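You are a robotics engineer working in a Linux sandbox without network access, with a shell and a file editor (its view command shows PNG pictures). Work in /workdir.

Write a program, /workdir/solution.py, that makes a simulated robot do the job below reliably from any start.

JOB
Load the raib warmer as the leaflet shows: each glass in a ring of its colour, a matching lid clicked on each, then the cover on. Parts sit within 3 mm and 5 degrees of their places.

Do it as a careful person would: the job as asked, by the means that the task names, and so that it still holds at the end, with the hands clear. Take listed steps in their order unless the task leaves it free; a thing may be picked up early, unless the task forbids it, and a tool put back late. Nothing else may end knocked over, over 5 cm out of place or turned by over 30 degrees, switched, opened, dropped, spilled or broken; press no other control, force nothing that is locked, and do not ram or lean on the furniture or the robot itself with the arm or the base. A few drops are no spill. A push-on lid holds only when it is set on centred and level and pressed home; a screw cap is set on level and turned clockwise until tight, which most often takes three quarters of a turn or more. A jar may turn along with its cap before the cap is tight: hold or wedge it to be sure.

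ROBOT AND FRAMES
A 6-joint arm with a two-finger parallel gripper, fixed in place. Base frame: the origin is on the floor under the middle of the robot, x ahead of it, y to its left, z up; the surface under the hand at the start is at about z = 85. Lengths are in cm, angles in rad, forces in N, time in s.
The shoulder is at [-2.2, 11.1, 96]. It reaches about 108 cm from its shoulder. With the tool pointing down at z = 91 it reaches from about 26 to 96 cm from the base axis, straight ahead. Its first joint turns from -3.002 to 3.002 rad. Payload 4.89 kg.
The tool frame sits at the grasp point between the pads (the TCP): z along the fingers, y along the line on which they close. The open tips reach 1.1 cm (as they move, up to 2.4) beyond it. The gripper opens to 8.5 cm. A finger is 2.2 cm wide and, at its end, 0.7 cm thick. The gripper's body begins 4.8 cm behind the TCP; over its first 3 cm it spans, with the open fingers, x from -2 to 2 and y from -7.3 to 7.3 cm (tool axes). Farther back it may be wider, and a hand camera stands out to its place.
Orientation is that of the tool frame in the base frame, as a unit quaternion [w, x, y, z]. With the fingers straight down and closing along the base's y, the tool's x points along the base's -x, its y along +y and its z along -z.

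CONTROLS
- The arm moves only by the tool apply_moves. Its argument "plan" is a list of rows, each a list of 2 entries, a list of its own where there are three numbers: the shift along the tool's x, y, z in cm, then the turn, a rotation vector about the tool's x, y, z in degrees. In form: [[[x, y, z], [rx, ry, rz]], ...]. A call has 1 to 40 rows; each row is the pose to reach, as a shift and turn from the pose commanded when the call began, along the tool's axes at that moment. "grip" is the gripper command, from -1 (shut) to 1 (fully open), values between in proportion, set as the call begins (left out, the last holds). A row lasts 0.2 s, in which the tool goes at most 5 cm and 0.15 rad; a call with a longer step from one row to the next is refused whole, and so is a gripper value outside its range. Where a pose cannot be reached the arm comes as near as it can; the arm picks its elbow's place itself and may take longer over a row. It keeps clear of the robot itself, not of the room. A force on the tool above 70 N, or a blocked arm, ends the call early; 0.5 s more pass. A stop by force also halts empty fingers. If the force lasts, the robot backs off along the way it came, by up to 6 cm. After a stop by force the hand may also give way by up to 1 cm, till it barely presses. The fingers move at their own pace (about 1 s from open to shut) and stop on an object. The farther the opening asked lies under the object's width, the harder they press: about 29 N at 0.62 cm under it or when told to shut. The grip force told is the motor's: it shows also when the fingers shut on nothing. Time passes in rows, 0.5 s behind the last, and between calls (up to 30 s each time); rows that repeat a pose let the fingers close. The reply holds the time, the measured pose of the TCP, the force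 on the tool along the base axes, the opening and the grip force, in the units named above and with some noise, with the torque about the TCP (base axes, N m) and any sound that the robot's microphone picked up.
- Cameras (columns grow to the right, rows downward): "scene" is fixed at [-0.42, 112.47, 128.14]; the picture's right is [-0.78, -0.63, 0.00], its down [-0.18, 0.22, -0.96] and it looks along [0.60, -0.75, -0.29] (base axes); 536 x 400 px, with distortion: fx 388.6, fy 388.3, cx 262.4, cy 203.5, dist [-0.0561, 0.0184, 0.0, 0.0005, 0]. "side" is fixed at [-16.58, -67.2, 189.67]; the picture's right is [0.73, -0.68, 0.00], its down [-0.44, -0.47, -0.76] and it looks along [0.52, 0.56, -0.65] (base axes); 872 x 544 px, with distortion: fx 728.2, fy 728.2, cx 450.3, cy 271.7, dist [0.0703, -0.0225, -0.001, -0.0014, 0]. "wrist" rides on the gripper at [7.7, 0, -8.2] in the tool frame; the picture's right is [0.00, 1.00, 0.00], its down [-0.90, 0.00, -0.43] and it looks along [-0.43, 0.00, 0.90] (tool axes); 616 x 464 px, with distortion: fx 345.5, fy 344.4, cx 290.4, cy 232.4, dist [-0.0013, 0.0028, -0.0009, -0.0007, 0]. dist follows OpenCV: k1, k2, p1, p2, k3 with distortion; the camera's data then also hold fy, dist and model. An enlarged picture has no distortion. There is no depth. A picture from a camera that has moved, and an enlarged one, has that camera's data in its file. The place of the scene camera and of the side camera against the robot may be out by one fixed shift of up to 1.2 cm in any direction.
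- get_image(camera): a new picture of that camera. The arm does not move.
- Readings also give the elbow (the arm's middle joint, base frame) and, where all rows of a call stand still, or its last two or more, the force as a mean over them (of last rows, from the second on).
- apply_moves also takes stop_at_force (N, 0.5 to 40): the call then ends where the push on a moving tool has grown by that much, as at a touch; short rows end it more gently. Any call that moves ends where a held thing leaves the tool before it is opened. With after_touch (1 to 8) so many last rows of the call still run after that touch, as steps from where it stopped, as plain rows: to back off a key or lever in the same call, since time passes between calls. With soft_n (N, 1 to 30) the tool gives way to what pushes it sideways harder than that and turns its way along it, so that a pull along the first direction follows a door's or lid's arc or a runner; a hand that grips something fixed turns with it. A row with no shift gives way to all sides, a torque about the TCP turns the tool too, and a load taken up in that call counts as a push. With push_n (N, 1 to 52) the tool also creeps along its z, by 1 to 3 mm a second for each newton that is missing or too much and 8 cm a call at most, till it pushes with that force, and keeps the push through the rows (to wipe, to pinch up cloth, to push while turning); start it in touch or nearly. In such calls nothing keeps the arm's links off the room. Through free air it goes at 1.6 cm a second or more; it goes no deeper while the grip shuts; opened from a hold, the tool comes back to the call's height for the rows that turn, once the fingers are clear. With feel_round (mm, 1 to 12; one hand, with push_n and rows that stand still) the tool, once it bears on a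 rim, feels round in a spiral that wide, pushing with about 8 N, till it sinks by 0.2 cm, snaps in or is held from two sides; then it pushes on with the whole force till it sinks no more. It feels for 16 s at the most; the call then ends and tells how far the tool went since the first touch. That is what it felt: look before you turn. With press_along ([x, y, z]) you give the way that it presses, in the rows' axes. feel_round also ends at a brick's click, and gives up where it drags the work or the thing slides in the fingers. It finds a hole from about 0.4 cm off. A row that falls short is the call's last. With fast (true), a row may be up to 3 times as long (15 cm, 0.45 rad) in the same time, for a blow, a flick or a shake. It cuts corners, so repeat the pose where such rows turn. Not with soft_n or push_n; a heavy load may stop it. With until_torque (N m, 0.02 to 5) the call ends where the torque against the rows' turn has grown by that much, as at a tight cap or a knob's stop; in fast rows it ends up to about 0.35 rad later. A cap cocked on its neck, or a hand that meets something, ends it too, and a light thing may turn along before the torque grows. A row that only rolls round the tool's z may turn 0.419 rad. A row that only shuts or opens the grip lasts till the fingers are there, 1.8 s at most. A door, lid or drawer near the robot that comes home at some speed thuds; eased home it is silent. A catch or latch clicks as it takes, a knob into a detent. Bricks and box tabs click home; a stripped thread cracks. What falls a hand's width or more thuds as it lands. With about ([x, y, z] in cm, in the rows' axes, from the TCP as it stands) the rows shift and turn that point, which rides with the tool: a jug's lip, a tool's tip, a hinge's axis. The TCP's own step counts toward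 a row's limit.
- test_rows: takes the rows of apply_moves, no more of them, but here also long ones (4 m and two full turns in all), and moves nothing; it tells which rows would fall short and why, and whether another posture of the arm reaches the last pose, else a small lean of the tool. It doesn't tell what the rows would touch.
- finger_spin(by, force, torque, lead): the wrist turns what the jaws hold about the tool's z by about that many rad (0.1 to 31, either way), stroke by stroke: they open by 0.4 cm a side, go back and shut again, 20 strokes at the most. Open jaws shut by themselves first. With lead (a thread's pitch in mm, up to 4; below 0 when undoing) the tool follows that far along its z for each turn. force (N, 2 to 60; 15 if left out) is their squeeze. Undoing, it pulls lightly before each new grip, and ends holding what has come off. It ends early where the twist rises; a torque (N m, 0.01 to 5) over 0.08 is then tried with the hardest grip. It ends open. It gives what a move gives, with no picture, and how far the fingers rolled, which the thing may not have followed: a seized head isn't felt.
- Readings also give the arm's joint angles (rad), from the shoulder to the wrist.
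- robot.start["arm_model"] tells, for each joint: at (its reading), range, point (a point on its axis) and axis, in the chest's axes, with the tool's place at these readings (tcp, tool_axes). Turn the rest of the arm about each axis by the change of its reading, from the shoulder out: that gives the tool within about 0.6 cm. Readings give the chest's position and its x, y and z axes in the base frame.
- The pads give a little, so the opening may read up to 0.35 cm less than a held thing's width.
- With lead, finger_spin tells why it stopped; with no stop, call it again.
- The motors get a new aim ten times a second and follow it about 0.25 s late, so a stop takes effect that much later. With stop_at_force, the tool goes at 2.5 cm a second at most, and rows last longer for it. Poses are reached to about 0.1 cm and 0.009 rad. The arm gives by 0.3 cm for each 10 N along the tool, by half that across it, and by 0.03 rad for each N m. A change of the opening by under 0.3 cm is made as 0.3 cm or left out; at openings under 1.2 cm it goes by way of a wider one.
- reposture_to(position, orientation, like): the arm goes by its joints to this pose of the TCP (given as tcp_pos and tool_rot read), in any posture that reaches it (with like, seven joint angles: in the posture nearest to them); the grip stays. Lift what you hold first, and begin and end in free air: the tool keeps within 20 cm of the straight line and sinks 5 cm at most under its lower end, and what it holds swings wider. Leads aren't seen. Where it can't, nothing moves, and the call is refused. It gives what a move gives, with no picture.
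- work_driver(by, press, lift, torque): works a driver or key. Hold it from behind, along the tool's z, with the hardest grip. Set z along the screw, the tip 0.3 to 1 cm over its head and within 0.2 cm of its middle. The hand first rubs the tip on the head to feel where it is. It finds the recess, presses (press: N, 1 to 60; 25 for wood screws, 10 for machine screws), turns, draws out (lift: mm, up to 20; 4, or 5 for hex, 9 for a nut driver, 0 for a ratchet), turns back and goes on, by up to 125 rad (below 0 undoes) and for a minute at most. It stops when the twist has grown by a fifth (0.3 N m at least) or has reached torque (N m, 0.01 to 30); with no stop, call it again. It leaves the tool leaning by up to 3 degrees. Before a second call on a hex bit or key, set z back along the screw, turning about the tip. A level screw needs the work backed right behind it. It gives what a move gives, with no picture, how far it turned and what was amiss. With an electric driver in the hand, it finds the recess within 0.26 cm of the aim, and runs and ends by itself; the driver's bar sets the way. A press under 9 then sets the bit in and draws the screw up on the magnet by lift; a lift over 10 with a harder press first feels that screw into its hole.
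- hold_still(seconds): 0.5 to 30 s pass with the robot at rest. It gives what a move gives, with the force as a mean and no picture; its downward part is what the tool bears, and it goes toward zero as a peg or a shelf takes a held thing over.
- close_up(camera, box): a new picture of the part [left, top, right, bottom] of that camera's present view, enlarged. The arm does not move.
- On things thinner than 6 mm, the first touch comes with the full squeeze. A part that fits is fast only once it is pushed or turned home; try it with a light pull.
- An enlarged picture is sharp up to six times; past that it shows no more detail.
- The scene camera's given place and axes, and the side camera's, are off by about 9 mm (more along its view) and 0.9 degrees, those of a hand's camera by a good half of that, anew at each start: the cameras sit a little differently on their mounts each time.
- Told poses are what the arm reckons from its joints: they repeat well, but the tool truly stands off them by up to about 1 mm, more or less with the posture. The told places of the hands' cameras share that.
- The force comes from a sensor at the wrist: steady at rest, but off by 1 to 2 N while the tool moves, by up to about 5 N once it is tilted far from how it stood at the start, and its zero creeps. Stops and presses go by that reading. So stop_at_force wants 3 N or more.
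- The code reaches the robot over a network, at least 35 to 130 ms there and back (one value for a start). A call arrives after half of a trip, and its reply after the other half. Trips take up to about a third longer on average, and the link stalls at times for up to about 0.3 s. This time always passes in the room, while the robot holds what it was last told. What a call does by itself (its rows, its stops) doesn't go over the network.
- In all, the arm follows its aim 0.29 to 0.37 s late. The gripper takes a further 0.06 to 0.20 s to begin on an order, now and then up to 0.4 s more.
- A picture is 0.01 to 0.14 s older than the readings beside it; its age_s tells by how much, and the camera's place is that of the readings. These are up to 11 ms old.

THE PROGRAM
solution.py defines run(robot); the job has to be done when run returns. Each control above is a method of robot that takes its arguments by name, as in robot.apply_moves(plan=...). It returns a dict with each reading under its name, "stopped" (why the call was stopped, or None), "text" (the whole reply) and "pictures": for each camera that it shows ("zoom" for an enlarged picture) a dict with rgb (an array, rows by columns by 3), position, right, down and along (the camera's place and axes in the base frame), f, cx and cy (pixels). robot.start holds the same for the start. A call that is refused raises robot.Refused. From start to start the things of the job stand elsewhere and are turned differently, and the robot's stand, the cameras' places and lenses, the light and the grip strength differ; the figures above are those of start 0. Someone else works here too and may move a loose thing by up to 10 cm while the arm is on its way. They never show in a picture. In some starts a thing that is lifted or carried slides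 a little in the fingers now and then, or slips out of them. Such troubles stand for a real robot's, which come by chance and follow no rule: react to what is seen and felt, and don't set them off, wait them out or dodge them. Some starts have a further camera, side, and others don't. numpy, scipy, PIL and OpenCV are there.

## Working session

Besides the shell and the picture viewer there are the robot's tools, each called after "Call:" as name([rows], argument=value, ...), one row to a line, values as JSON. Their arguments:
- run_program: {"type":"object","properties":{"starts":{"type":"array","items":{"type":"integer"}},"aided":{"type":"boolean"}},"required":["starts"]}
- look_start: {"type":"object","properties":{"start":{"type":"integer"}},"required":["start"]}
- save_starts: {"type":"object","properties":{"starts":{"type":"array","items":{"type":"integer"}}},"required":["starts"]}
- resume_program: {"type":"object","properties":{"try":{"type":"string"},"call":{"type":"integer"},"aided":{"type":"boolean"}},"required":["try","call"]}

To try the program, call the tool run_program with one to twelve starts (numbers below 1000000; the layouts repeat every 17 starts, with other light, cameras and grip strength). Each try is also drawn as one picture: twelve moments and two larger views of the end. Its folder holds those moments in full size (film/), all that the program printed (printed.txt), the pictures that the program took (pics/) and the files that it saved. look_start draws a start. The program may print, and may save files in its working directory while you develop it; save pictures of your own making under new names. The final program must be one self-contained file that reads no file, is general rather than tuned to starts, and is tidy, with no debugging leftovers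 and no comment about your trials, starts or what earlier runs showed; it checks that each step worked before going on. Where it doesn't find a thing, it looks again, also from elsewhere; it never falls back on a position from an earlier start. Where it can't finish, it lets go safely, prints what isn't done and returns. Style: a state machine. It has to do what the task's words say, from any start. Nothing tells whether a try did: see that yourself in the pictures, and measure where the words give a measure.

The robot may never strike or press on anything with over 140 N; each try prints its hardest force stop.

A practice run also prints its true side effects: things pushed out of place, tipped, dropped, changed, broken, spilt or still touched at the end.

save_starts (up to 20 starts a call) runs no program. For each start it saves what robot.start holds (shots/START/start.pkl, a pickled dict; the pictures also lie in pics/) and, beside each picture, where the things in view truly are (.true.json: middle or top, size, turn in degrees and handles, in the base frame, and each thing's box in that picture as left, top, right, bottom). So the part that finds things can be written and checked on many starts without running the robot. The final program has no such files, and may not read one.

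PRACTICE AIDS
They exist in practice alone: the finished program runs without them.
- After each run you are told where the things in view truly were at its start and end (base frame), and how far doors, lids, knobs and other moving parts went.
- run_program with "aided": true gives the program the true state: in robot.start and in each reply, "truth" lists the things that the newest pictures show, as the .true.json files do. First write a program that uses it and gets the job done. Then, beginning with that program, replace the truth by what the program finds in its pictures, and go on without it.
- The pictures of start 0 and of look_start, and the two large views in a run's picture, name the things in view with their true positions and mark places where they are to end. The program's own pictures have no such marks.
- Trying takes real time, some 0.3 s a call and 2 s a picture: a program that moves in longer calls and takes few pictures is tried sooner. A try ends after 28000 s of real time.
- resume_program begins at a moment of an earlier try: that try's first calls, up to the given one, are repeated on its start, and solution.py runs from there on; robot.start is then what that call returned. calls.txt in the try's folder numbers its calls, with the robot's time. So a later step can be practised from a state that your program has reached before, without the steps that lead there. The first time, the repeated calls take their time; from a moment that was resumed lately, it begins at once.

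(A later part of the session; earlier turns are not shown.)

```bash
cd /workdir && cat src/a_geometry.py src/b_hand.py
```

```text
"""Loads the raib warmer: the glasses into their rings, a lid clicked on each, then the cover.

Everything is found with the hand's camera, whose mount is first calibrated on the warmer's
rings. A state machine then fetches, sets and checks one part after another in the leaflet's
order. Lengths are in cm, angles in rad, forces in N.
"""
import copy
from collections import Counter
from dataclasses import dataclass, field, replace

import cv2
import numpy as np
from scipy.spatial.transform import Rotation

# The parts. Heights are counted from a part's foot.
SIZE = {'glass': (2.3, 6.2), 'lid': (2.5, 1.3), 'cover': (10.95, 10.1), 'warmer': (11.6, 4.6), 'lids': (9.4, 9.9)}
KNOB_RADIUS, DOME_HEIGHT = 1.7, 7.6
WARMER_FLOOR, WARMER_RIM = 3.2, 4.0
RING_PITCH, RING_RADIUS, RING_TOP = 6.92, 2.77, 4.5
LID_SEAT, HOLLOW_RADIUS = 5.4, 2.07
BOARD_THICKNESS = 1.2
ROUGH_COUNTER = 85.0

UP = np.array([0.0, 0.0, 1.0])
DOWN = np.diag([-1.0, 1.0, -1.0])


# ---------------------------------------------------------------- geometry

def unit(v):
    return v / max(np.linalg.norm(v), 1e-9)


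def turn(vector):
    """The rotation matrix of a rotation vector."""
    return cv2.Rodrigues(np.asarray(vector, float))[0]


def heading(angle):
    return np.array([np.cos(angle), np.sin(angle), 0.0])


def bearing(v):
    return float(np.arctan2(v[1], v[0]))


def angle_between(a, b):
    return float(np.arccos(np.clip(unit(a) @ unit(b), -1, 1)))


def flat_distance(a, b):
    return float(np.hypot(a[0] - b[0], a[1] - b[1]))


def at_height(point, z):
    return np.array([point[0], point[1], z])


def frame_along(axis):
    """A right-handed frame whose third column is the axis."""
    x = unit(np.cross([0.0, 1.0, 0.0] if abs(axis[1]) < 0.9 else [1.0, 0.0, 0.0], axis))
    return np.column_stack([x, np.cross(axis, x), axis])


@dataclass
class Pose:
    position: np.ndarray
    axes: np.ndarray

    def apply(self, points):
        return points @ self.axes.T + self.position

    def local(self, points):
        return (points - self.position) @ self.axes

    def __matmul__(self, other):
        return Pose(self.apply(other.position), self.axes @ other.axes)

    def inverse(self):
        return Pose(-self.position @ self.axes, self.axes.T)

    def shifted(self, by):
        return Pose(self.position + by, self.axes)

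    @property
    def axis(self):
        return self.axes[:, 2]


def name_of(kind, colour):
    return f'{colour} {kind}' if kind in ('glass', 'lid') else kind


@dataclass(eq=False)
class Thing:
    """A part. Its pose has the origin in the middle of its foot and z toward its top."""
    kind: str
    pose: Pose
    colour: str = ''
    views: list = field(default_factory=list)
    support: float = 0.0

    @property
    def name(self):
        return name_of(self.kind, self.colour)

    @property
    def middle(self):
        return self.pose.apply(UP * SIZE[self.kind][1] / 2)

    @property
    def top(self):
        return self.pose.apply(UP * SIZE[self.kind][1])

    @property
    def tilt(self):
        return angle_between(self.pose.axis, UP)

    def turned_over(self):
        return replace(self, pose=Pose(self.top, self.pose.axes * [1, -1, -1]))


# ---------------------------------------------------------------- the hand's shape

FULL_GAP = 8.5
CAMERA = np.array([7.7, 0.0, -8.2])


def tip_reach(gap):
    """How far the fingertips reach beyond the TCP at this opening."""
    return float(np.interp(gap, [2.5, 4.71, 5.53, 6.84, 8.5], [2.38, 2.13, 2.0, 1.67, 1.07]))


def hand_boxes(gap):
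    """Boxes in the tool frame that enclose the hand: the fingers' come first, the camera's last."""
    tip, inner = tip_reach(gap), gap / 2
    finger = [((-1.1, 1.1), (inner, inner + 0.8), (tip - 1.0, tip)),
              ((-1.1, 1.1), (inner, inner + 1.4), (tip - 3.8, tip - 1.0)),
              ((-1.5, 1.5), (inner, inner + 3.2), (tip - 5.8, tip - 3.8))]
    mirrored = [(x, (-y[1], -y[0]), z) for x, y, z in finger]
    width = max(inner + 3.2, 6.9)
    return finger + mirrored + [((-2.0, 2.0), (-width, width), (-9.8, tip - 5.8)),
                                ((-3.9, 3.9), (-4.3, 4.3), (-16.0, -6.6)),
                                ((-5.6, -3.9), (-1.8, 1.8), (-12.0, -7.6)),
                                ((3.9, 9.6), (-2.4, 2.4), (-12.5, -7.2))]


def box_points(box, spacing):
    """Points on the surface of a box."""
    lines = [np.linspace(low, high, max(2, int(np.ceil((high - low) / spacing)) + 1)) for low, high in box]
    grid = np.stack(np.meshgrid(*lines), -1).reshape(-1, 3)
    return grid[np.any((grid == grid.min(0)) | (grid == grid.max(0)), axis=1)]
```

```bash
cd /workdir && cat src/c_vision.py
```

```text
# ---------------------------------------------------------------- pictures

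def sample(image, pixels, outside=np.nan):
    pixels = pixels.astype(np.float32)
    return cv2.remap(image, pixels[..., 0], pixels[..., 1], cv2.INTER_LINEAR,
                     borderMode=cv2.BORDER_CONSTANT, borderValue=(outside,) * 4)


def told_pose(picture):
    u, _, vt = np.linalg.svd(np.array([picture['right'], picture['down'], picture['along']], float).T)
    return Pose(np.array(picture['position'], float), u @ vt)


class View:
    """A picture of the hand's camera with what the hand hides set to NaN."""

    def __init__(self, picture, mount, tool, gap):
        self.told = told_pose(picture)
        self.focal = np.array([picture['f'], picture.get('fy', picture['f'])], float)
        self.centre = np.array([picture['cx'], picture['cy']], float)
        self.distortion = np.array(picture.get('dist', np.zeros(5)), float)
        self.whole = cv2.GaussianBlur(np.asarray(picture['rgb'], np.float32), (0, 0), 0.7) + 8
        self.tool, self.gap = tool, gap
        self.set_mount(mount)

    def set_mount(self, mount):
        """Corrects the told place of the camera by a shift and a turn in its own axes."""
        self.camera = self.told @ Pose(mount[:3], turn(mount[3:]))
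        self.image = self.whole.copy()
        for box in hand_boxes(self.gap)[:7]:
            self.hide(self.tool.apply(box_points(box, 99)))

    def without(self, things):
        """This view with the things hidden too."""
        view = copy.copy(self)
        view.image = self.image.copy()
        for thing in things:
            view.hide(rim_points(thing))
        return view

    def hide(self, points):
        hull = cv2.convexHull(np.int32(self.project(points)))
        mask = np.zeros(self.image.shape[:2], np.uint8)
        cv2.fillConvexPoly(mask, hull, 1)
        self.image[cv2.dilate(mask, np.ones((5, 5), np.uint8)) > 0] = np.nan

    def project(self, points):
        q = self.camera.local(points)
        depth = np.maximum(q[..., 2], 0.5)
        x, y = q[..., 0] / depth, q[..., 1] / depth
        k1, k2, p1, p2, k3 = self.distortion
        r2 = np.minimum(x * x + y * y, 3)
        k = 1 + r2 * (k1 + r2 * (k2 + r2 * k3))
        return np.stack([x * k + 2 * p1 * x * y + p2 * (r2 + 2 * x * x),
                         y * k + p1 * (r2 + 2 * y * y) + 2 * p2 * x * y], -1) * self.focal + self.centre

    def colours_at(self, points):
        """Log RGB at the given places."""
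        return np.log(sample(self.image, self.project(np.atleast_2d(points))[None])[0])

    def shows(self, point):
        return bool(np.isfinite(self.colours_at(point)).all())

    def carried_to(self, point, z):
        """Where the line of sight through a point meets the level z."""
        sight = point - self.camera.position
        return self.camera.position + sight * (z - self.camera.position[2]) / sight[2]

    def from_above(self, z, cell, reach=45.0):
        """The picture laid out on the level z: its log RGB, and the place of each of them."""
        middle = self.carried_to(self.camera.apply(np.array([0.0, -0.15, 1.0])), z)
        steps = np.arange(-reach, reach, cell)
        x, y = np.meshgrid(middle[0] + steps, middle[1] + steps)
        places = np.dstack([x, y, np.full_like(x, z)])
        return np.log(sample(self.image, self.project(places))), places


# ---------------------------------------------------------------- outlines

def arc(eye, radius, height, side='all', step=0.4):
    """Points and tangents (n x 6) of a circle: all of it, or its side near to or far from the eye."""
    count = int(2 * np.pi * radius / step)
    angles = (np.arange(count) + 0.5) * 2 * np.pi / count - np.pi
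    near = np.cos(angles) * np.hypot(eye[0], eye[1]) > radius
    angles = bearing(eye) + {'all': angles, 'near': angles[near], 'far': angles[~near]}[side]
    cos, sin = np.cos(angles), np.sin(angles)
    return np.column_stack([radius * cos, radius * sin, height + 0 * cos, -sin, cos, 0 * cos])


def flanks(eye, radius, low, high, step=0.4):
    """Points and tangents of the two straight sides of a cylinder's silhouette."""
    distance = np.hypot(eye[0], eye[1])
    if distance <= radius:
        return np.zeros((0, 6))
    rise = np.outer(np.arange(low + step / 2, high, step), [0, 0, 1, 0, 0, 0])
    return np.vstack([rise + [*radius * heading(bearing(eye) + side * np.arccos(radius / distance)), 0, 0, side]
                      for side in (-1, 1)])


def drum(eye, radius, low, high):
    """The edges of a solid cylinder that the eye sees."""
    return [arc(eye, radius, high, 'all' if eye[2] > high else 'near'),
            arc(eye, radius, low, 'all' if eye[2] < low else 'near'), flanks(eye, radius, low, high)]


def ring_centre(index):
    """The foot of a ring in the warmer's frame: 0 to 5 go round from a green one, 6 is the middle."""
    return (RING_PITCH if index < 6 else 0.0) * heading(index * np.pi / 3) + UP * WARMER_FLOOR


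def ring_colour(index):
    return 'white' if index == 6 else ('green', 'pink')[index % 2]


def outline(kind, eye):
    """The edges of a part seen from the eye, in the part's frame, as rows of point, tangent and sense.

    The sense is +1 or -1 where the inside is known to be redder or greener than the outside, else 0.
    """
    if kind == 'warmer':
        rim = arc(eye, 11.55, WARMER_RIM, step=0.8)
        rows = [np.column_stack([rim, np.zeros(len(rim))])]
        for index in range(6):
            centre = at_height(ring_centre(index), 0)
            ring = np.vstack([arc(eye - centre, RING_RADIUS, RING_TOP, 'far'),
                              arc(eye - centre, RING_RADIUS, WARMER_FLOOR, 'near')])
            rows.append(np.column_stack([ring[:, :3] + centre, ring[:, 3:], np.full(len(ring), index % 2 * 2 - 1)]))
        return np.vstack(rows)
    if kind == 'lid':
        edges = drum(eye, 2.48, 0.0, 1.27) + ([arc(eye, HOLLOW_RADIUS, 0.0)] if eye[2] < 0 else [])
    elif kind == 'lids':
        edges = [arc(eye - ring_centre(index), 2.48, LID_SEAT + 1.27) + [*ring_centre(index), 0, 0, 0] for index in range(7)]
    elif kind == 'hollow':
        edges = [arc(eye, HOLLOW_RADIUS, 0.0 if eye[2] < 0 else 1.27)]
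    elif kind == 'cover':
        edges = [arc(eye, 1.63, 10.03, step=0.15), arc(eye, 10.95, 0.0, 'near', 0.8),
                 arc(eye, 10.95, 0.65, 'far', 0.8), arc(eye, 10.6, 0.65, 'near', 0.8), arc(eye, 10.6, 0.0, 'far', 0.8)]
    elif angle_between(eye - UP * 6.2, UP) < 0.9:
        mouth = np.interp(eye[2], [16, 30], [1.92, 2.03])  # from afar, the lip's two edges blur into one
        edges = [arc(eye, mouth, 6.2, 'near', 0.25), arc(eye, 1.92, 5.7, 'far', 0.25), arc(eye, 2.08, 6.2, 'far'),
                 arc(eye, 2.25, 0.0, 'near'), flanks(eye, 2.28, 0.0, 5.0)]
        edges += [arc(eye, 2.08, 0.2, 'near'), flanks(eye, 2.1, 0.2, 5.0)] if eye[2] < 18 else []
    else:
        edges = drum(eye, 2.28, 0.0, 5.0)[1:] + [flanks(eye, 2.05, 0.3, 5.3), arc(eye, 1.97, 5.7, 'near'),
                                                 arc(eye, 2.12, 6.2, 'all' if eye[2] > 6.2 else 'near')]
    edges = np.vstack(edges)
    return np.column_stack([edges, np.zeros(len(edges))])


def match_edges(view, kind, pose, reach):
    """Looks across the part's outline for edges in the picture, about reach cm to either side.

    Gives, for each point of the outline in view, the point, the shift of it that moves its image
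    across the outline by one pixel (as a gradient), the pixels to the edge and the edge's strength.
    """
    rows = outline(kind, pose.local(view.camera.position))
    points = pose.apply(rows[:, :3])
    pixels = view.project(points)
    along = view.project(pose.apply(rows[:, :3] + 0.01 * rows[:, 3:6])) - pixels
    along /= np.linalg.norm(along, axis=1, keepdims=True) + 1e-9
    across = np.column_stack([-along[:, 1], along[:, 0]])
    q = view.camera.local(points)
    scale = view.focal[0] / np.maximum(q[:, 2], 1.0)
    spread = max(reach * np.median(scale), 1.0)
    steps = np.arange(-np.ceil(2 * spread) - 1.5, np.ceil(2 * spread) + 1.6, 0.5)
    line = pixels[:, None] + steps[None, :, None] * across[:, None]
    profile = sum(sample(view.image, line + side * along[:, None]) for side in (-1.2, 0.0, 1.2)) / 3
    brightness = np.nan_to_num(profile, nan=100.0).mean((1, 2), keepdims=True)
    drop = (profile[:, :-4] - profile[:, 4:]) / brightness
    strength = np.where(rows[:, 6:] == 0, np.linalg.norm(drop, axis=2), rows[:, 6:] * (drop[..., 0] - drop[..., 1]))
    seen = np.isfinite(strength[:, strength.shape[1] // 2])
    strength = np.maximum(np.nan_to_num(strength, nan=9.0), 0)
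    before, here, after = strength[:, :-2], strength[:, 1:-1], strength[:, 2:]
    offsets = steps[3:-3]
    peak = (here >= before) & (here > after) & (here < 9.0)
    merit = peak * here / (here + 0.2) * np.exp(-0.5 * (offsets / spread) ** 2)
    best = (np.arange(len(rows)), merit.argmax(1))
    bend = np.minimum(before[best] - 2 * here[best] + after[best], -1e-6)
    offset = offsets[best[1]] + 0.25 * np.clip((before[best] - after[best]) / bend, -1, 1)
    depth_term = -(across * q[:, :2]).sum(1) / np.maximum(q[:, 2], 1.0)
    gradient = scale[:, None] * np.column_stack([across, depth_term]) @ view.camera.axes.T
    return points[seen], gradient[seen], offset[seen], (here[best] * peak[best])[seen]


def edge_support(view, kind, pose):
    """The share of the outline that lies on edges of the picture; NaN if too little is in view."""
    _, gradient, offset, strength = match_edges(view, kind, pose, 0.05)
    if len(offset) < (0.15 if kind in ('warmer', 'lids') else 0.4) * len(outline(kind, pose.local(view.camera.position))):
        return np.nan
    tolerance = np.maximum(1.0, 0.07 * np.linalg.norm(gradient, axis=1))
    return float(np.mean((np.abs(offset) < tolerance) * np.clip((strength - 0.03) / 0.05, 0, 1)))


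def freedoms(shifts=(), turns=()):
    """The ways in which a fit may move a part, each as long as it is likely to go."""
    return np.array([[*shift, 0, 0, 0] for shift in shifts] + [[0, 0, 0, *way] for way in turns], float)


def edge_equations(view, kind, pose, reach):
    """Weighted linear equations for the shift and the turn that bring the outline onto the edges."""
    points, gradient, offset, strength = match_edges(view, kind, pose, reach)
    spread = np.maximum(0.6 * reach * np.linalg.norm(gradient, axis=1), 0.6)
    weight = np.sqrt(np.clip((strength - 0.02) / 0.1, 0, 1) / (1 + (offset / spread) ** 2)) / (3 * spread)
    return points, gradient * weight[:, None], offset * weight


def fit(thing, views, ways, reaches=(0.5, 0.4, 0.3, 0.2, 0.12, 0.08, 0.05, 0.05)):
    """The thing, moved in the given ways so that its outline lies on the edges in the views."""
    start, pivot = thing.pose, thing.middle
    amounts, pose = np.zeros(len(ways)), thing.pose
    for reach in reaches:
        rows, targets = [np.eye(len(ways))], [-amounts]
        for view in views:
            points, gradient, offset = edge_equations(view, thing.kind, pose, reach)
            arm = points - pivot - (amounts @ ways)[:3]
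            rows.append(np.hstack([gradient, np.cross(arm, gradient)]) @ ways.T)
            targets.append(offset)
        amounts = amounts + np.linalg.lstsq(np.vstack(rows), np.concatenate(targets), rcond=None)[0]
        motion = amounts @ ways
        spin = turn(motion[3:])
        pose = Pose(pivot + motion[:3] + spin @ (start.position - pivot), spin @ start.axes)
    return replace(thing, pose=pose)


# ---------------------------------------------------------------- the warmer

def spot_warmer(view, counter):
    """The warmer by the pattern of its green and pink rings, or None."""
    cell = 0.3
    colours, places = view.from_above(counter + BOARD_THICKNESS + RING_TOP, cell)
    red, green, blue = np.nan_to_num(colours).transpose(2, 0, 1)
    tints = [np.clip((np.minimum(green - red, green - blue) - 0.05) / 0.2, 0, 1),
             np.clip(np.minimum(red - green - 0.3, 4 * (blue - green + 0.05)) / 0.3, 0, 1)]
    radius = np.hypot(*np.meshgrid(np.arange(-12, 13) * cell, np.arange(-12, 13) * cell))
    wall, hole = np.abs(radius - 2.55) < 0.4, radius < 1.0
    rings = [np.clip(cv2.filter2D(tint, -1, wall / wall.sum() - 0.7 * hole / hole.sum()), 0, 0.5) for tint in tints]
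    best, found = 1.6, None
    for yaw in np.radians(np.arange(0, 120, 3)):
        shifts = [np.round(-RING_PITCH * heading(yaw + index * np.pi / 3) / cell).astype(int) for index in range(6)]
        votes = sum(np.roll(rings[index % 2], (dy, dx), (0, 1)) for index, (dx, dy, _) in enumerate(shifts))
        if votes.max() > best:
            best = votes.max()
            found = Thing('warmer', Pose(places.reshape(-1, 3)[votes.argmax()] - UP * RING_TOP, turn(UP * yaw)))
    return found


def calibrate(views, sightings):
    """The camera's mount and the warmer that explain the rings in all views at once."""
    mount, pose = np.zeros(6), sightings[0].pose
    spread = np.array([1.0] * 3 + [0.02] * 3 + [99.0, 99.0, 0.5, 9.0])
    tops = np.array([at_height(ring_centre(index), RING_TOP) for index in range(6)])
    spotted = [view.project(seen.pose.apply(tops)) for view, seen in zip(views, sightings)]
    level = pose.position[2]
    for reach in (None, None, None, 0.4, 0.3, 0.2, 0.15, 0.1, 0.08, 0.05, 0.05, 0.05):
        rows, targets = [np.diag(1 / spread)], [-np.r_[mount, 0, 0, pose.position[2] - level, 0] / spread]
        for view, pixels in zip(views, spotted):
            if reach is None:
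                points = pose.apply(tops)
                miss = min((np.roll(pixels, by, 0) - view.project(points) for by in (0, 2, 4)), key=np.linalg.norm)
                slopes = np.stack([view.project(points + 0.01 * way) - view.project(points) for way in np.eye(3)], -1)
                points, gradient, offset = points.repeat(2, 0), slopes.reshape(-1, 3) / 0.03, miss.ravel() / 3
            else:
                points, gradient, offset = edge_equations(view, 'warmer', pose, reach)
            rows.append(np.hstack([-gradient @ view.told.axes,
                                   -np.cross(points - view.camera.position, gradient) @ view.told.axes,
                                   gradient, np.cross(points - pose.position, gradient)[:, 2:]]))
            targets.append(offset)
        step = np.linalg.lstsq(np.vstack(rows), np.concatenate(targets), rcond=None)[0]
        mount, pose = mount + step[:6], Pose(pose.position + step[6:9], turn(UP * step[9]) @ pose.axes)
        for view in views:
            view.set_mount(mount)
    support = np.nanmean([edge_support(view, 'warmer', pose) for view in views])
    return mount, Thing('warmer', pose, support=support)
```

```bash
cd /workdir && cat src/d_find.py
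```

```text
# ---------------------------------------------------------------- the counter and the board

def tints(colours):
    """Log RGB as redness, blueness and brightness."""
    red, green, blue = np.moveaxis(colours, -1, 0)
    return red - green, blue - green, green


def counter_colour(views):
    """The log RGB of the grey counter, against which all colours are told."""
    colours = np.log(np.vstack([view.image[::4, ::4].reshape(-1, 3) for view in views]))
    red, blue, bright = tints(colours)
    return np.median(colours[(np.abs(red - 0.1) < 0.14) & (np.abs(blue + 0.13) < 0.13) & (bright > 4.6)], axis=0)


def best_run(values):
    """The sum, first index and end of the stretch of the values with the greatest sum."""
    sums = np.r_[0, np.cumsum(values - 0.01)]
    gains = sums - np.minimum.accumulate(sums)
    end = int(gains.argmax())
    return gains[end], int(sums[:end + 1].argmin()), end


class Ground:
    """A map of where the pictures showed bare counter, the wooden board, or something else."""
    CELL = 0.5

    def __init__(self, warmer, white):
        self.white = white
        self.counter = warmer.pose.position[2] - BOARD_THICKNESS
        self.centre = at_height(warmer.pose.position, self.counter)
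        steps = np.arange(-75, 75, self.CELL)
        x, y = np.meshgrid(steps, steps)
        self.places = np.dstack([x, y, 0 * x]) + self.centre
        self.seen, self.wood, self.bare = (np.zeros(x.shape) for _ in range(3))
        self.board, self.board_half = None, None

    def add(self, view):
        sight = self.places - view.camera.position
        steep = np.hypot(sight[..., 0], sight[..., 1]) < -1.2 * sight[..., 2]
        red, blue, bright = tints(np.log(sample(view.image, view.project(self.places))) - self.white)
        self.seen += steep & np.isfinite(red)
        self.bare += steep & (np.hypot(red, blue) < 0.09) & (np.abs(bright + 0.15) < 0.45)
        red, blue, bright = tints(np.log(sample(view.image, view.project(self.places + UP * BOARD_THICKNESS))) - self.white)
        self.wood += steep & (np.abs(red - 0.24) < 0.13) & (np.abs(blue + 0.35) < 0.15) & (bright > -1.1)

    def fit_board(self):
        """Fits the rectangle of the board; its x axis runs along it, its y axis away from the robot."""
        offsets = self.places - self.centre
        under_warmer = np.hypot(offsets[..., 0], offsets[..., 1]) < SIZE['warmer'][0] + 1
        used = (self.wood + self.bare > 0) & ~under_warmer
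        points, votes = offsets[used], np.where(self.wood[used] >= self.bare[used], 1.0, -0.5)

        def stretch(direction, chosen):
            bins = np.round((points[chosen] @ direction + 110) / 0.25).astype(int)
            total, first, end = best_run(np.bincount(bins, votes[chosen], 880))
            return total, (first - 0.5) * 0.25 - 110, (end - 0.5) * 0.25 - 110

        def strip(yaw):
            across = heading(yaw + np.pi / 2)
            return stretch(across, np.abs(points @ across) < 24)

        yaw = max(np.radians(np.arange(0, 180, 3)), key=lambda angle: strip(angle)[0])
        yaw = max(yaw + np.radians(np.arange(-3, 3, 0.2)), key=lambda angle: strip(angle)[0])
        yaw += np.pi * (heading(yaw + np.pi / 2) @ self.centre < 0)
        _, right, left = strip(yaw)
        sideways = points @ heading(yaw + np.pi / 2)
        _, back, front = stretch(heading(yaw), (sideways > right) & (sideways < left))
        self.board = Pose(self.centre, turn(UP * yaw)) @ Pose(np.array([back + front, right + left, 0]) / 2, np.eye(3))
        self.board_half = np.array([front - back, left - right]) / 2

    def off_board(self, points):
        """How far points lie outside the board's rectangle; below zero on it."""
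        return (np.abs(self.board.local(points)[..., :2]) - self.board_half).max(-1)

    def behind(self, points):
        """How far points reach into the room behind the board, where tall things stand."""
        points = self.board.local(points)
        return (points[..., 1] - self.board_half[1] - np.interp(points[..., 2], [20, 32], [0, 11])).max()

    def level(self, point):
        return self.counter + (BOARD_THICKNESS if self.off_board(point) < 0 else 0.0)


# ---------------------------------------------------------------- finding the parts

# Log RGB of a part's top against the counter.
PAINT = {('glass', 'white'): (0.42, 0.42, 0.40), ('glass', 'pink'): (0.43, 0.12, 0.23),
         ('glass', 'green'): (0.18, 0.31, -0.02), ('lid', 'white'): (0.40, 0.41, 0.43),
         ('lid', 'pink'): (0.33, -0.5, -0.1), ('lid', 'green'): (-0.7, -0.05, -0.56),
         ('cover', ''): (-0.45, -0.3, -0.18)}
SIDEWAYS = np.eye(3)[:2]
# Shares of an outline that lie on edges, from which on a part counts as seen, as likely and as sure.
SEEN, LIKELY, SURE = 0.5, 0.6, 0.7


def face_points(thing):
    """Points of the part at which its colour shows."""
    radius, height = {'glass': (1.0, 5.7), 'lid': (1.5, 1.3), 'cover': (0.9, 10.1)}[thing.kind]
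    if thing.kind == 'glass' and thing.tilt > 1.0:
        return thing.pose.apply(np.outer(np.linspace(1.5, 4.5, 9), UP))
    return thing.pose.apply(np.array([at_height(radius * heading(angle), height) for angle in np.arange(9) * 0.7]))


def paint_misfits(colour, white):
    """How unlike each paint a colour is, allowing for shade, sheen and an overexposed picture."""
    gain, sheen = (v.reshape(-1, 1) for v in np.meshgrid(np.arange(-0.9, 0.35, 0.05), np.arange(0, 0.5, 0.06)))
    misfits = {}
    for key, paint in PAINT.items():
        shown = np.minimum(white + gain + np.log((1 - sheen) * np.exp(paint) + sheen * 1.3), np.log(263))
        misfits[key] = np.min(np.linalg.norm(shown - colour, axis=1) + 0.06 * np.abs(gain[:, 0]) + 0.08 * sheen[:, 0])
    return misfits


def paint_of(thing, views, white):
    """The colour's name that suits the thing best in these views, and its misfit."""
    colours = [view.colours_at(face_points(thing)) for view in views]
    misfits = [paint_misfits(np.nanmedian(c, axis=0), white) for c in colours if np.isfinite(c[:, 0]).sum() > 3]
    if not misfits:
        return '', np.inf
    means = {colour: np.median([m[kind, colour] for m in misfits]) for kind, colour in PAINT if kind == thing.kind}
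    return min(means.items(), key=lambda item: item[1])


def blobs(view, ground):
    """Places, on a level just over the counter, of even patches that stand out all round."""
    cell = 0.25
    colours, places = view.from_above(ground.counter + 4, cell, 36)
    red, blue, bright = tints(colours)
    image = np.dstack([red, blue, 0.6 * bright])
    hidden = np.isnan(red)
    filled = np.nan_to_num(image)
    disc = cv2.getStructuringElement(cv2.MORPH_ELLIPSE, (9, 9)).astype(np.float32)
    smooth = cv2.GaussianBlur(filled, (0, 0), 0.8)
    mean = cv2.filter2D(smooth, -1, disc / disc.sum())
    unevenness = np.sqrt(np.abs(cv2.filter2D(smooth ** 2, -1, disc / disc.sum()) - mean ** 2).sum(2))
    smooth[hidden] = np.nan
    shifts = [np.round(3.2 * heading(angle) / cell).astype(int) for angle in np.arange(12) * np.pi / 6]
    contrasts = np.sort([np.linalg.norm(np.roll(smooth, shift[:2], (0, 1)) - mean, axis=2) for shift in shifts], axis=0)
    score = np.nan_to_num(contrasts[2] + 0 * contrasts[6]) / (unevenness + 0.04)
    score[cv2.dilate(np.uint8(hidden), np.uint8(disc)) > 0] = 0
    peaks = (score > 1.0) & (score == cv2.dilate(score, np.ones((13, 13), np.uint8)))
    return list(zip(score[peaks], places[peaks], cv2.medianBlur(np.nan_to_num(colours), 5)[peaks]))


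def ways_of(thing):
    """How a fit may move a part that rests somewhere."""
    shifts = [*SIDEWAYS * 3.0, UP * 0.7]
    if thing.kind == 'lid':
        return freedoms(shifts, SIDEWAYS * 0.3)
    if thing.kind == 'glass' and thing.tilt > 1.0:
        return freedoms(shifts, [UP * 0.5, unit(np.cross(UP, thing.pose.axis)) * 0.05])
    return freedoms(shifts, SIDEWAYS * 0.02)


def mean_support(views, kind, pose):
    supports = np.array([edge_support(view, kind, pose) for view in views])
    return float(np.nanmean(supports)) if np.isfinite(supports).any() else 0.0


def best_fit(thing, views, ways, tries):
    """The fit that begins at the thing, or a clearly better one that begins shifted and turned by one of the tries."""
    fits = []
    for motion in [np.zeros(6), *tries, *-tries]:
        spin = turn(motion[3:])
        start = Pose(thing.middle + motion[:3] + spin @ (thing.pose.position - thing.middle), spin @ thing.pose.axes)
        fitted = fit(replace(thing, pose=start), views, ways, (0.3, 0.2, 0.15, 0.1, 0.07, 0.05, 0.05))
        fits.append(replace(fitted, support=mean_support(views, thing.kind, fitted.pose)))
        if fits[-1].support > 0.85:
            break
    return max(fits, key=lambda fitted: fitted.support + 0.05 * (fitted is fits[0]))


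def right_way_round(thing, views):
    """The thing; a lid is turned over if the views show its hollow on the other side."""
    votes = [(edge_support(view, 'hollow', thing.pose) - 0.55) * np.sign(thing.pose.local(view.camera.position)[2])
             for view in views if thing.kind == 'lid']
    return thing.turned_over() if np.nansum(votes) > 0 else thing


def refine(thing, views, ground):
    """The part's pose from these views; a part that stands flat on the ground is put exactly so."""
    if thing.kind == 'lid':
        tries = freedoms([UP * 0.4], SIDEWAYS * 0.3)
    elif thing.kind == 'glass' and thing.tilt > 1.0:
        tries = freedoms([thing.pose.axis * 0.5, UP * 0.4], [UP * 0.15])
    else:
        tries = freedoms(SIDEWAYS * 0.25)
    thing = best_fit(thing, views, ways_of(thing), tries)
    flat = replace(thing, pose=Pose(at_height(thing.middle, ground.level(thing.middle)), np.eye(3)))
    if abs(thing.pose.axis[2]) > 0.95 and abs(thing.middle[2] - flat.middle[2]) < 0.5:
        flat = flat.turned_over() if thing.pose.axis[2] < 0 else flat
        flat = best_fit(flat, views, freedoms(SIDEWAYS), freedoms(SIDEWAYS * 0.2))
        if flat.support > thing.support - 0.15:
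            return flat
    return thing


def refine_both_ways(thing, views, ground):
    """As refine, for a part of which it is not known where its top is."""
    fits = [refine(start, views, ground) for start in (thing, thing.turned_over())]
    return right_way_round(max(fits, key=lambda fitted: fitted.support), views)


def middles(view, place, height, ground, perches):
    """Where a point seen at the place may be, this high over a perch (its top and its radius), or else the ground."""
    if not perches:
        return [view.carried_to(place, ground.level(view.carried_to(place, ground.counter + height + 0.6)) + height)]
    perched = [(view.carried_to(place, top[2] + height), top, radius) for top, radius in perches]
    return [point for point, top, radius in perched if flat_distance(point, top) < radius]


def standing_guesses(kind, view, place, ground, perches):
    face = {'glass': 5.9, 'lid': 1.0, 'cover': 10.0}[kind]
    return [Thing(kind, Pose(point - UP * face, np.eye(3))) for point in middles(view, place, face, ground, perches)]


def lying_guesses(view, place, ground, perches):
    radius, height = SIZE['glass']
    return [Thing('glass', Pose(point - height / 2 * heading(angle), frame_along(heading(angle))))
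            for point in middles(view, place, radius, ground, perches) for angle in np.arange(8) * np.pi / 4]


def judge(thing, views, ground):
    """The thing with its colour, the views that show it and how well they do."""
    rated = [(edge_support(view, thing.kind, thing.pose), view) for view in views]
    rated = sorted((pair for pair in rated if np.isfinite(pair[0])), key=lambda pair: -pair[0])
    if not rated:
        return replace(thing, views=[], support=0.0)
    showing = [view for support, view in rated if support > 0.7 * rated[0][0]][:4]
    colour, misfit = paint_of(thing, showing, ground.white)
    support = np.mean([support for support, _ in rated[:3]]) - 3 * max(misfit - 0.08, 0)
    return replace(thing, colour=colour, views=showing, support=float(support))


def nearest_views(views, point, count=4):
    return sorted((view for view in views if view.shows(point)),
                  key=lambda view: np.linalg.norm(view.camera.position - point))[:count]


def try_guesses(guesses, view, views, ground):
    """What becomes of the guesses that suit one view best, when they are fitted to the other views too."""
    rough = [judge(fit(guess, [view], ways_of(guess), (0.5, 0.4, 0.25, 0.12)), [view], ground) for guess in guesses]
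    found = []
    for guess in sorted(rough, key=lambda thing: -thing.support)[:3]:
        if guess.support > 0.35 and not any(thing.support > SURE for thing in found):
            near = nearest_views(views, guess.middle)
            thing = judge(fit(guess, near, ways_of(guess)), near, ground)
            if thing.support > 0.4:
                found.append(judge(refine(thing, thing.views[:3], ground), near, ground))
    return found


def distinct(things):
    """The things, the best supported first, without those that take the room of a better one."""
    kept = []
    for thing in sorted(things, key=lambda thing: -thing.support):
        if all(np.linalg.norm(thing.top - other.top) > 3.0 and np.linalg.norm(thing.middle - other.middle) > 3.0
               for other in kept):
            kept.append(thing)
    return kept


def find_things(views, ground, names, searched, possible, perches=()):
    """The possible parts that the views show at the searched places; the search ends when all names are found."""
    found = []
    spots = [(score, place, colour, view) for view in views if names for score, place, colour in blobs(view, ground)]
    for _, place, colour, view in sorted(spots, key=lambda spot: -spot[0]):
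        sure = [thing for thing in found if thing.support > SURE]
        missing = Counter(names) - Counter(thing.name for thing in sure)
        if not searched(place) or any(flat_distance(view.carried_to(place, point[2]), point) < 2.4 for thing in sure
                                      for point in (thing.top, thing.middle, thing.pose.position)):
            continue
        paints = [paint for paint, misfit in paint_misfits(colour, ground.white).items() if misfit < 0.16]
        kinds = sorted({kind for kind, colour in paints if name_of(kind, colour) in missing})
        guesses = [guess for kind in kinds for guess in standing_guesses(kind, view, place, ground, perches)]
        new = try_guesses(filter(possible, guesses), view, views, ground)
        if paints and any('glass' in name for name in missing) and not any(thing.support > SURE for thing in new):
            new += try_guesses(filter(possible, lying_guesses(view, place, ground, perches)), view, views, ground)
        found = distinct(found + [thing for thing in new
                                  if thing.support > SEEN and searched(thing.middle) and possible(thing)])
    return found
```

```bash
cd /workdir && cat src/e_arm.py src/f_plan.py
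```

```text
# ---------------------------------------------------------------- the arm

UPPER_ARM, FOREARM, SIDE_OFFSET, WRIST_LINK, TOOL_LENGTH = 42.5, 39.2, 13.3, 10.0, 24.2
LONGEST_REACH, ROLL_LIMIT = 80.6, 2.98


class Trouble(Exception):
    """A step did not go as it should."""


class Arm:
    """Moves the tool, and knows which poses the arm reaches with its elbow up."""

    def __init__(self, robot):
        self.robot = robot
        self.shoulder = np.array(robot.start['chest position'], float) + robot.start['arm_model']['point'][0]
        self.take(robot.start)
        self.tool_from_camera = told_pose(robot.start['pictures']['wrist']).inverse() @ self.pose

    def take(self, reply):
        w, x, y, z = reply['tool_rot']
        self.pose = Pose(np.array(reply['tcp_pos'], float), Rotation.from_quat([x, y, z, w]).as_matrix())
        self.gap = reply['finger_gap']
        self.reply = reply

    def posture(self, pose):
        """First joint, distance and height of the forearm's end, and the wrist's pitch, swing and roll."""
        wrist = pose.position - TOOL_LENGTH * pose.axis - self.shoulder
        swivel = bearing(wrist) - np.arcsin(min(SIDE_OFFSET / np.hypot(wrist[0], wrist[1]), 1.0))
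        ahead, left = heading(swivel), heading(swivel + np.pi / 2)
        link = unit(np.cross(pose.axis, left))
        end = wrist - WRIST_LINK * link
        roll = np.arctan2(pose.axes[:, 0] @ np.cross(link, pose.axis), -pose.axes[:, 0] @ link)
        return np.array([swivel, end @ ahead, end[2], np.arctan2(link[2], link @ ahead),
                         angle_between(pose.axis, left), roll])

    def pose_of(self, posture):
        swivel, distance, height, pitch, swing, roll = posture
        ahead, left = heading(swivel), heading(swivel + np.pi / 2)
        link = np.cos(pitch) * ahead + np.sin(pitch) * UP
        axis = np.cos(swing) * left + np.sin(swing) * np.cross(left, link)
        x = np.sin(roll) * np.cross(link, axis) - np.cos(roll) * link
        wrist = self.shoulder + distance * ahead + height * UP + SIDE_OFFSET * left + WRIST_LINK * link
        return Pose(wrist + TOOL_LENGTH * axis, np.column_stack([x, np.cross(axis, x), axis]))

    def reaches(self, pose):
        _, distance, height, _, swing, roll = self.posture(pose)
        return (distance > 20 and np.hypot(distance, height) < LONGEST_REACH and abs(roll) < ROLL_LIMIT
                and abs(swing - np.pi / 2) < 1.15)

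    def drawn_in(self, pose):
        """The pose, drawn toward the robot as far as the arm's length asks."""
        swivel, distance, height = self.posture(pose)[:3]
        return pose.shifted(-max(distance - np.sqrt((LONGEST_REACH + 0.3) ** 2 - height ** 2), 0) * heading(swivel))

    def links(self, pose):
        """Centres of balls, 4.5 cm in radius, that fill the wrist and the forearm."""
        swivel, distance, height, pitch = self.posture(pose)[:4]
        ahead, left = heading(swivel), heading(swivel + np.pi / 2)
        link = np.cos(pitch) * ahead + np.sin(pitch) * UP
        span = np.hypot(distance, height)
        rise = np.arctan2(height, distance) + np.arccos(
            np.clip((span ** 2 + UPPER_ARM ** 2 - FOREARM ** 2) / (2 * span * UPPER_ARM), -1, 1))
        elbow = self.shoulder + UPPER_ARM * (np.cos(rise) * ahead + np.sin(rise) * UP)
        end = self.shoulder + distance * ahead + height * UP
        corner = end + SIDE_OFFSET * left
        return np.vstack([np.linspace(elbow, end, 10), np.linspace(end - 3 * left, corner, 5),
                          np.linspace(corner - 3 * link, corner + WRIST_LINK * link, 4),
                          np.linspace(corner + WRIST_LINK * link, pose.position - 16 * pose.axis, 3)])

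    def follow(self, poses, **options):
        """Goes through the poses, with the rows cut to length. True if nothing stopped the tool."""
        path = [self.pose]
        for pose in poses:
            step = path[-1].inverse() @ pose
            spin = Rotation.from_matrix(step.axes).as_rotvec()
            count = int(max(np.linalg.norm(step.position) / 4.2, np.linalg.norm(spin) / 0.13)) + 1
            path += [path[-1] @ Pose(step.position * share, turn(spin * share))
                     for share in np.arange(1, count + 1) / count]
        for first in range(1, len(path), 22):
            steps = [self.pose.inverse() @ pose for pose in path[first:first + 22]]
            plan = [[step.position.tolist(), Rotation.from_matrix(step.axes).as_rotvec(degrees=True).tolist()]
                    for step in steps]
            self.take(self.robot.apply_moves(plan=plan, **options))
            if self.reply['stopped']:
                return False
        return True

    def move(self, *poses, warily=False):
        """Goes through free air and comes to rest; warily, it stops at a light touch."""
        if not self.follow([*poses, poses[-1]], **({'stop_at_force': 7} if warily else {})):
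            raise Trouble(f"the arm was stopped ({self.reply['stopped']})")

    def rise(self, by):
        self.move(self.drawn_in(self.pose.shifted(UP * by)))

    def feel_down(self, pose, force, gently):
        """Lowers the tool to the pose, the last cm of the way gently. True if it met something."""
        gently = min(gently, self.pose.position[2] - pose.position[2])
        heights = np.linspace(gently, 0, int(np.clip(gently / 0.15, 1, 17)) + 1)
        return not self.follow([pose.shifted(UP * height) for height in heights], stop_at_force=force)

    def feel_round(self, force):
        """Feels round for the opening on whose rim the held part bears, and pushes it in."""
        self.take(self.robot.apply_moves(plan=[[[0, 0, 0], [0, 0, 0]]] * 2, push_n=force, feel_round=4,
                                         press_along=(-UP @ self.pose.axes).tolist()))

    def way_to(self, goal):
        """Poses along the straight line to the goal, on which the wrist's joints turn evenly."""
        first, last = self.posture(self.pose), self.posture(goal)
        count = int(max(np.linalg.norm(goal.position - self.pose.position) / 3.5, np.abs(last - first)[3:].sum() / 0.11))
        for share in np.linspace(0, 1, count + 2):
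            position = self.pose.position + share * (goal.position - self.pose.position)
            posture = first + share * (last - first)
            posture[0] = self.posture(Pose(position, self.pose_of(posture).axes))[0]
            yield Pose(position, self.pose_of(posture).axes)

    def picture(self):
        """A picture of the hand's camera, whose place also tells where the tool has settled."""
        picture = self.robot.get_image(camera='wrist')['pictures']['wrist']
        self.pose = told_pose(picture) @ self.tool_from_camera
        return picture

    def set_gap(self, gap):
        self.take(self.robot.apply_moves(plan=[[[0, 0, 0], [0, 0, 0]]], grip=min(2 * gap / FULL_GAP - 1, 1.0)))

    def heard(self, *sounds):
        return any(line.startswith('heard') and sound in line
                   for line in self.reply['text'].split('\n') for sound in sounds)


# ---------------------------------------------------------------- where the hand fits

GRIP_WIDTH = {'glass': 4.6, 'lid': 5.0, 'cover': 3.4}
HOVER = 7.5
MOST_LEAN = 1.16
# The greatest angles between the tool and a part's axis at which the part can go straight into its
# place, and at which it can be set down to end upright.
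FITTING_PITCH = {'glass': 0.45, 'lid': 0.75, 'cover': 0.45}
RIGHTING_PITCH = {'glass': 0.9, 'lid': 2.02, 'cover': 0.7}
# The tilts at which a part may be let go, the best first. From 65 degrees a lid tips onto its foot.
PARKING_TILTS = {'glass': (0, 90), 'lid': (0, 40, 55, 60, 65, 180), 'cover': (0,)}


def hand_points(gap):
    """Points on the fingers, and on the rest of the hand."""
    boxes = hand_boxes(gap)
    return (np.vstack([box_points(box, 0.8) for box in boxes[:6]]),
            np.vstack([box_points(box, 1.8) for box in boxes[6:]]))


def solids(thing):
    """The thing as cylinders: foot, axis, radius and height."""
    radius, height = SIZE[thing.kind]
    sizes = [(radius, DOME_HEIGHT), (KNOB_RADIUS, height)] if thing.kind == 'cover' else [(radius, height)]
    return [[*thing.pose.position, *thing.pose.axis, *size] for size in sizes]


def rim_points(thing):
    """Points round the foot and the top of a thing."""
    return thing.pose.apply(np.array([at_height(radius * heading(angle), z) for *_, radius, height in solids(thing)
                                      for z in (0, height) for angle in np.arange(16) * np.pi / 8]))


def gap_to(points, cylinders):
    """The least distance from the points to the cylinders; below zero inside one."""
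    offsets = points[:, None] - cylinders[:, :3]
    along = np.einsum('pcx,cx->pc', offsets, cylinders[:, 3:6])
    out = np.sqrt(np.abs(np.einsum('pcx,pcx->pc', offsets, offsets) - along ** 2)) - cylinders[:, 6]
    over = np.abs(along - cylinders[:, 7] / 2) - cylinders[:, 7] / 2
    return np.where((out > 0) & (over > 0), np.hypot(out, over), np.maximum(out, over)).min()


def grasps(thing):
    """Tool poses that take the thing across its axis, the fingers closing on a level line."""
    thing = thing.turned_over() if thing.pose.axis[2] < -0.7 else thing
    axis = thing.pose.axis
    level = unit(np.cross(UP, axis)) if thing.tilt > 0.03 else unit(np.cross(axis, [1.0, 0.0, 0.0]))
    base = Pose(thing.pose.position, np.column_stack([np.cross(level, axis), level, axis]))
    tip = tip_reach(GRIP_WIDTH[thing.kind])
    for pitch in np.radians(np.arange(-150, 151, 5)):
        axes = turn([0, pitch, 0]) @ DOWN
        if thing.kind == 'lid' and thing.tilt < 0.8:
            position = -axes @ [np.clip(-1.2 * pitch, -0.6, 0.6), 0, tip - 0.55]
            position[2] = 0.2 + tip * np.cos(pitch) + 1.1 * abs(np.sin(pitch))
        else:
            height = {'glass': 4.25 - 0.4 * abs(pitch), 'lid': 0.65, 'cover': 9.3 + 0.5 * abs(pitch)}[thing.kind]
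            position = UP * height - axes[:, 2] * (tip - 1.2)
        for spin in np.radians(np.arange(0, 360, 10)):
            tool = base @ Pose(np.zeros(3), turn(UP * spin)) @ Pose(position, axes)
            if abs(tool.axes[2, 1]) < 0.2 and angle_between(tool.axis, -UP) < MOST_LEAN:
                yield tool


def resting(kind, spot, tilt):
    """The pose of a part that touches the level of the spot, over it, tipped about the y axis."""
    radius, height = SIZE[kind]
    axes = turn([0.0, tilt, 0.0])
    return Pose(spot + UP * (radius * abs(np.sin(tilt)) + height / 2 * abs(np.cos(tilt))) - axes[:, 2] * height / 2, axes)


class Planner:
    """Chooses among tool poses the one that is in reach and keeps the hand and the arm clearest."""

    def __init__(self, arm, ground, things, gap):
        self.arm, self.ground = arm, ground
        self.cylinders = np.array([solid for thing in things for solid in solids(thing)])
        self.fingers, self.body = hand_points(gap)

    def over_ground(self, points):
        height = points[:, 2] - self.ground.counter
        return np.minimum(height, np.maximum(self.ground.off_board(points), height - BOARD_THICKNESS)).min()

    def shortfall(self, tool):
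        """By how much the hand and the arm come nearer to something than they should."""
        fingers, body, links = tool.apply(self.fingers), tool.apply(self.body), self.arm.links(tool)
        room = [gap_to(fingers, self.cylinders) - 0.5, self.over_ground(fingers) - 0.2,
                gap_to(body, self.cylinders) - 1.0, self.over_ground(body) - 1.0,
                gap_to(links, self.cylinders) - 5.5, self.over_ground(links) - 5.5]
        return -sum(min(gap, 0) for gap in room)

    def overhang(self, tool):
        """How much farther than the work the hand reaches behind the board or past its ends, where other things stand."""
        points = tool.apply(np.vstack([self.fingers, self.body]))
        local, work = self.ground.board.local(points), self.ground.board.local(tool.position)
        past_ends = np.abs(local[:, 0]) - max(self.ground.board_half[0], abs(work[0]) + 2) - 0.3 * local[:, 2]
        return max(self.ground.behind(points) - max(self.ground.behind(tool.position) + 3.5, 0), past_ends.max(), 0)

    def best(self, options):
        """Of pairs of tool pose and cost, the best pose and its shortfall."""
        least, choice = np.inf, (None, np.inf)
        for tool, cost in sorted(options, key=lambda option: option[1]):
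            if cost >= least:
                break
            if self.arm.reaches(tool) and self.arm.reaches(tool.shifted(UP * 4)):
                shortfall = self.shortfall(tool)
                cost += 4 * shortfall + 0.4 * self.overhang(tool) + 0.1 * abs(self.arm.posture(tool)[5])
                if cost < least:
                    least, choice = cost, (tool, shortfall)
        return choice
```

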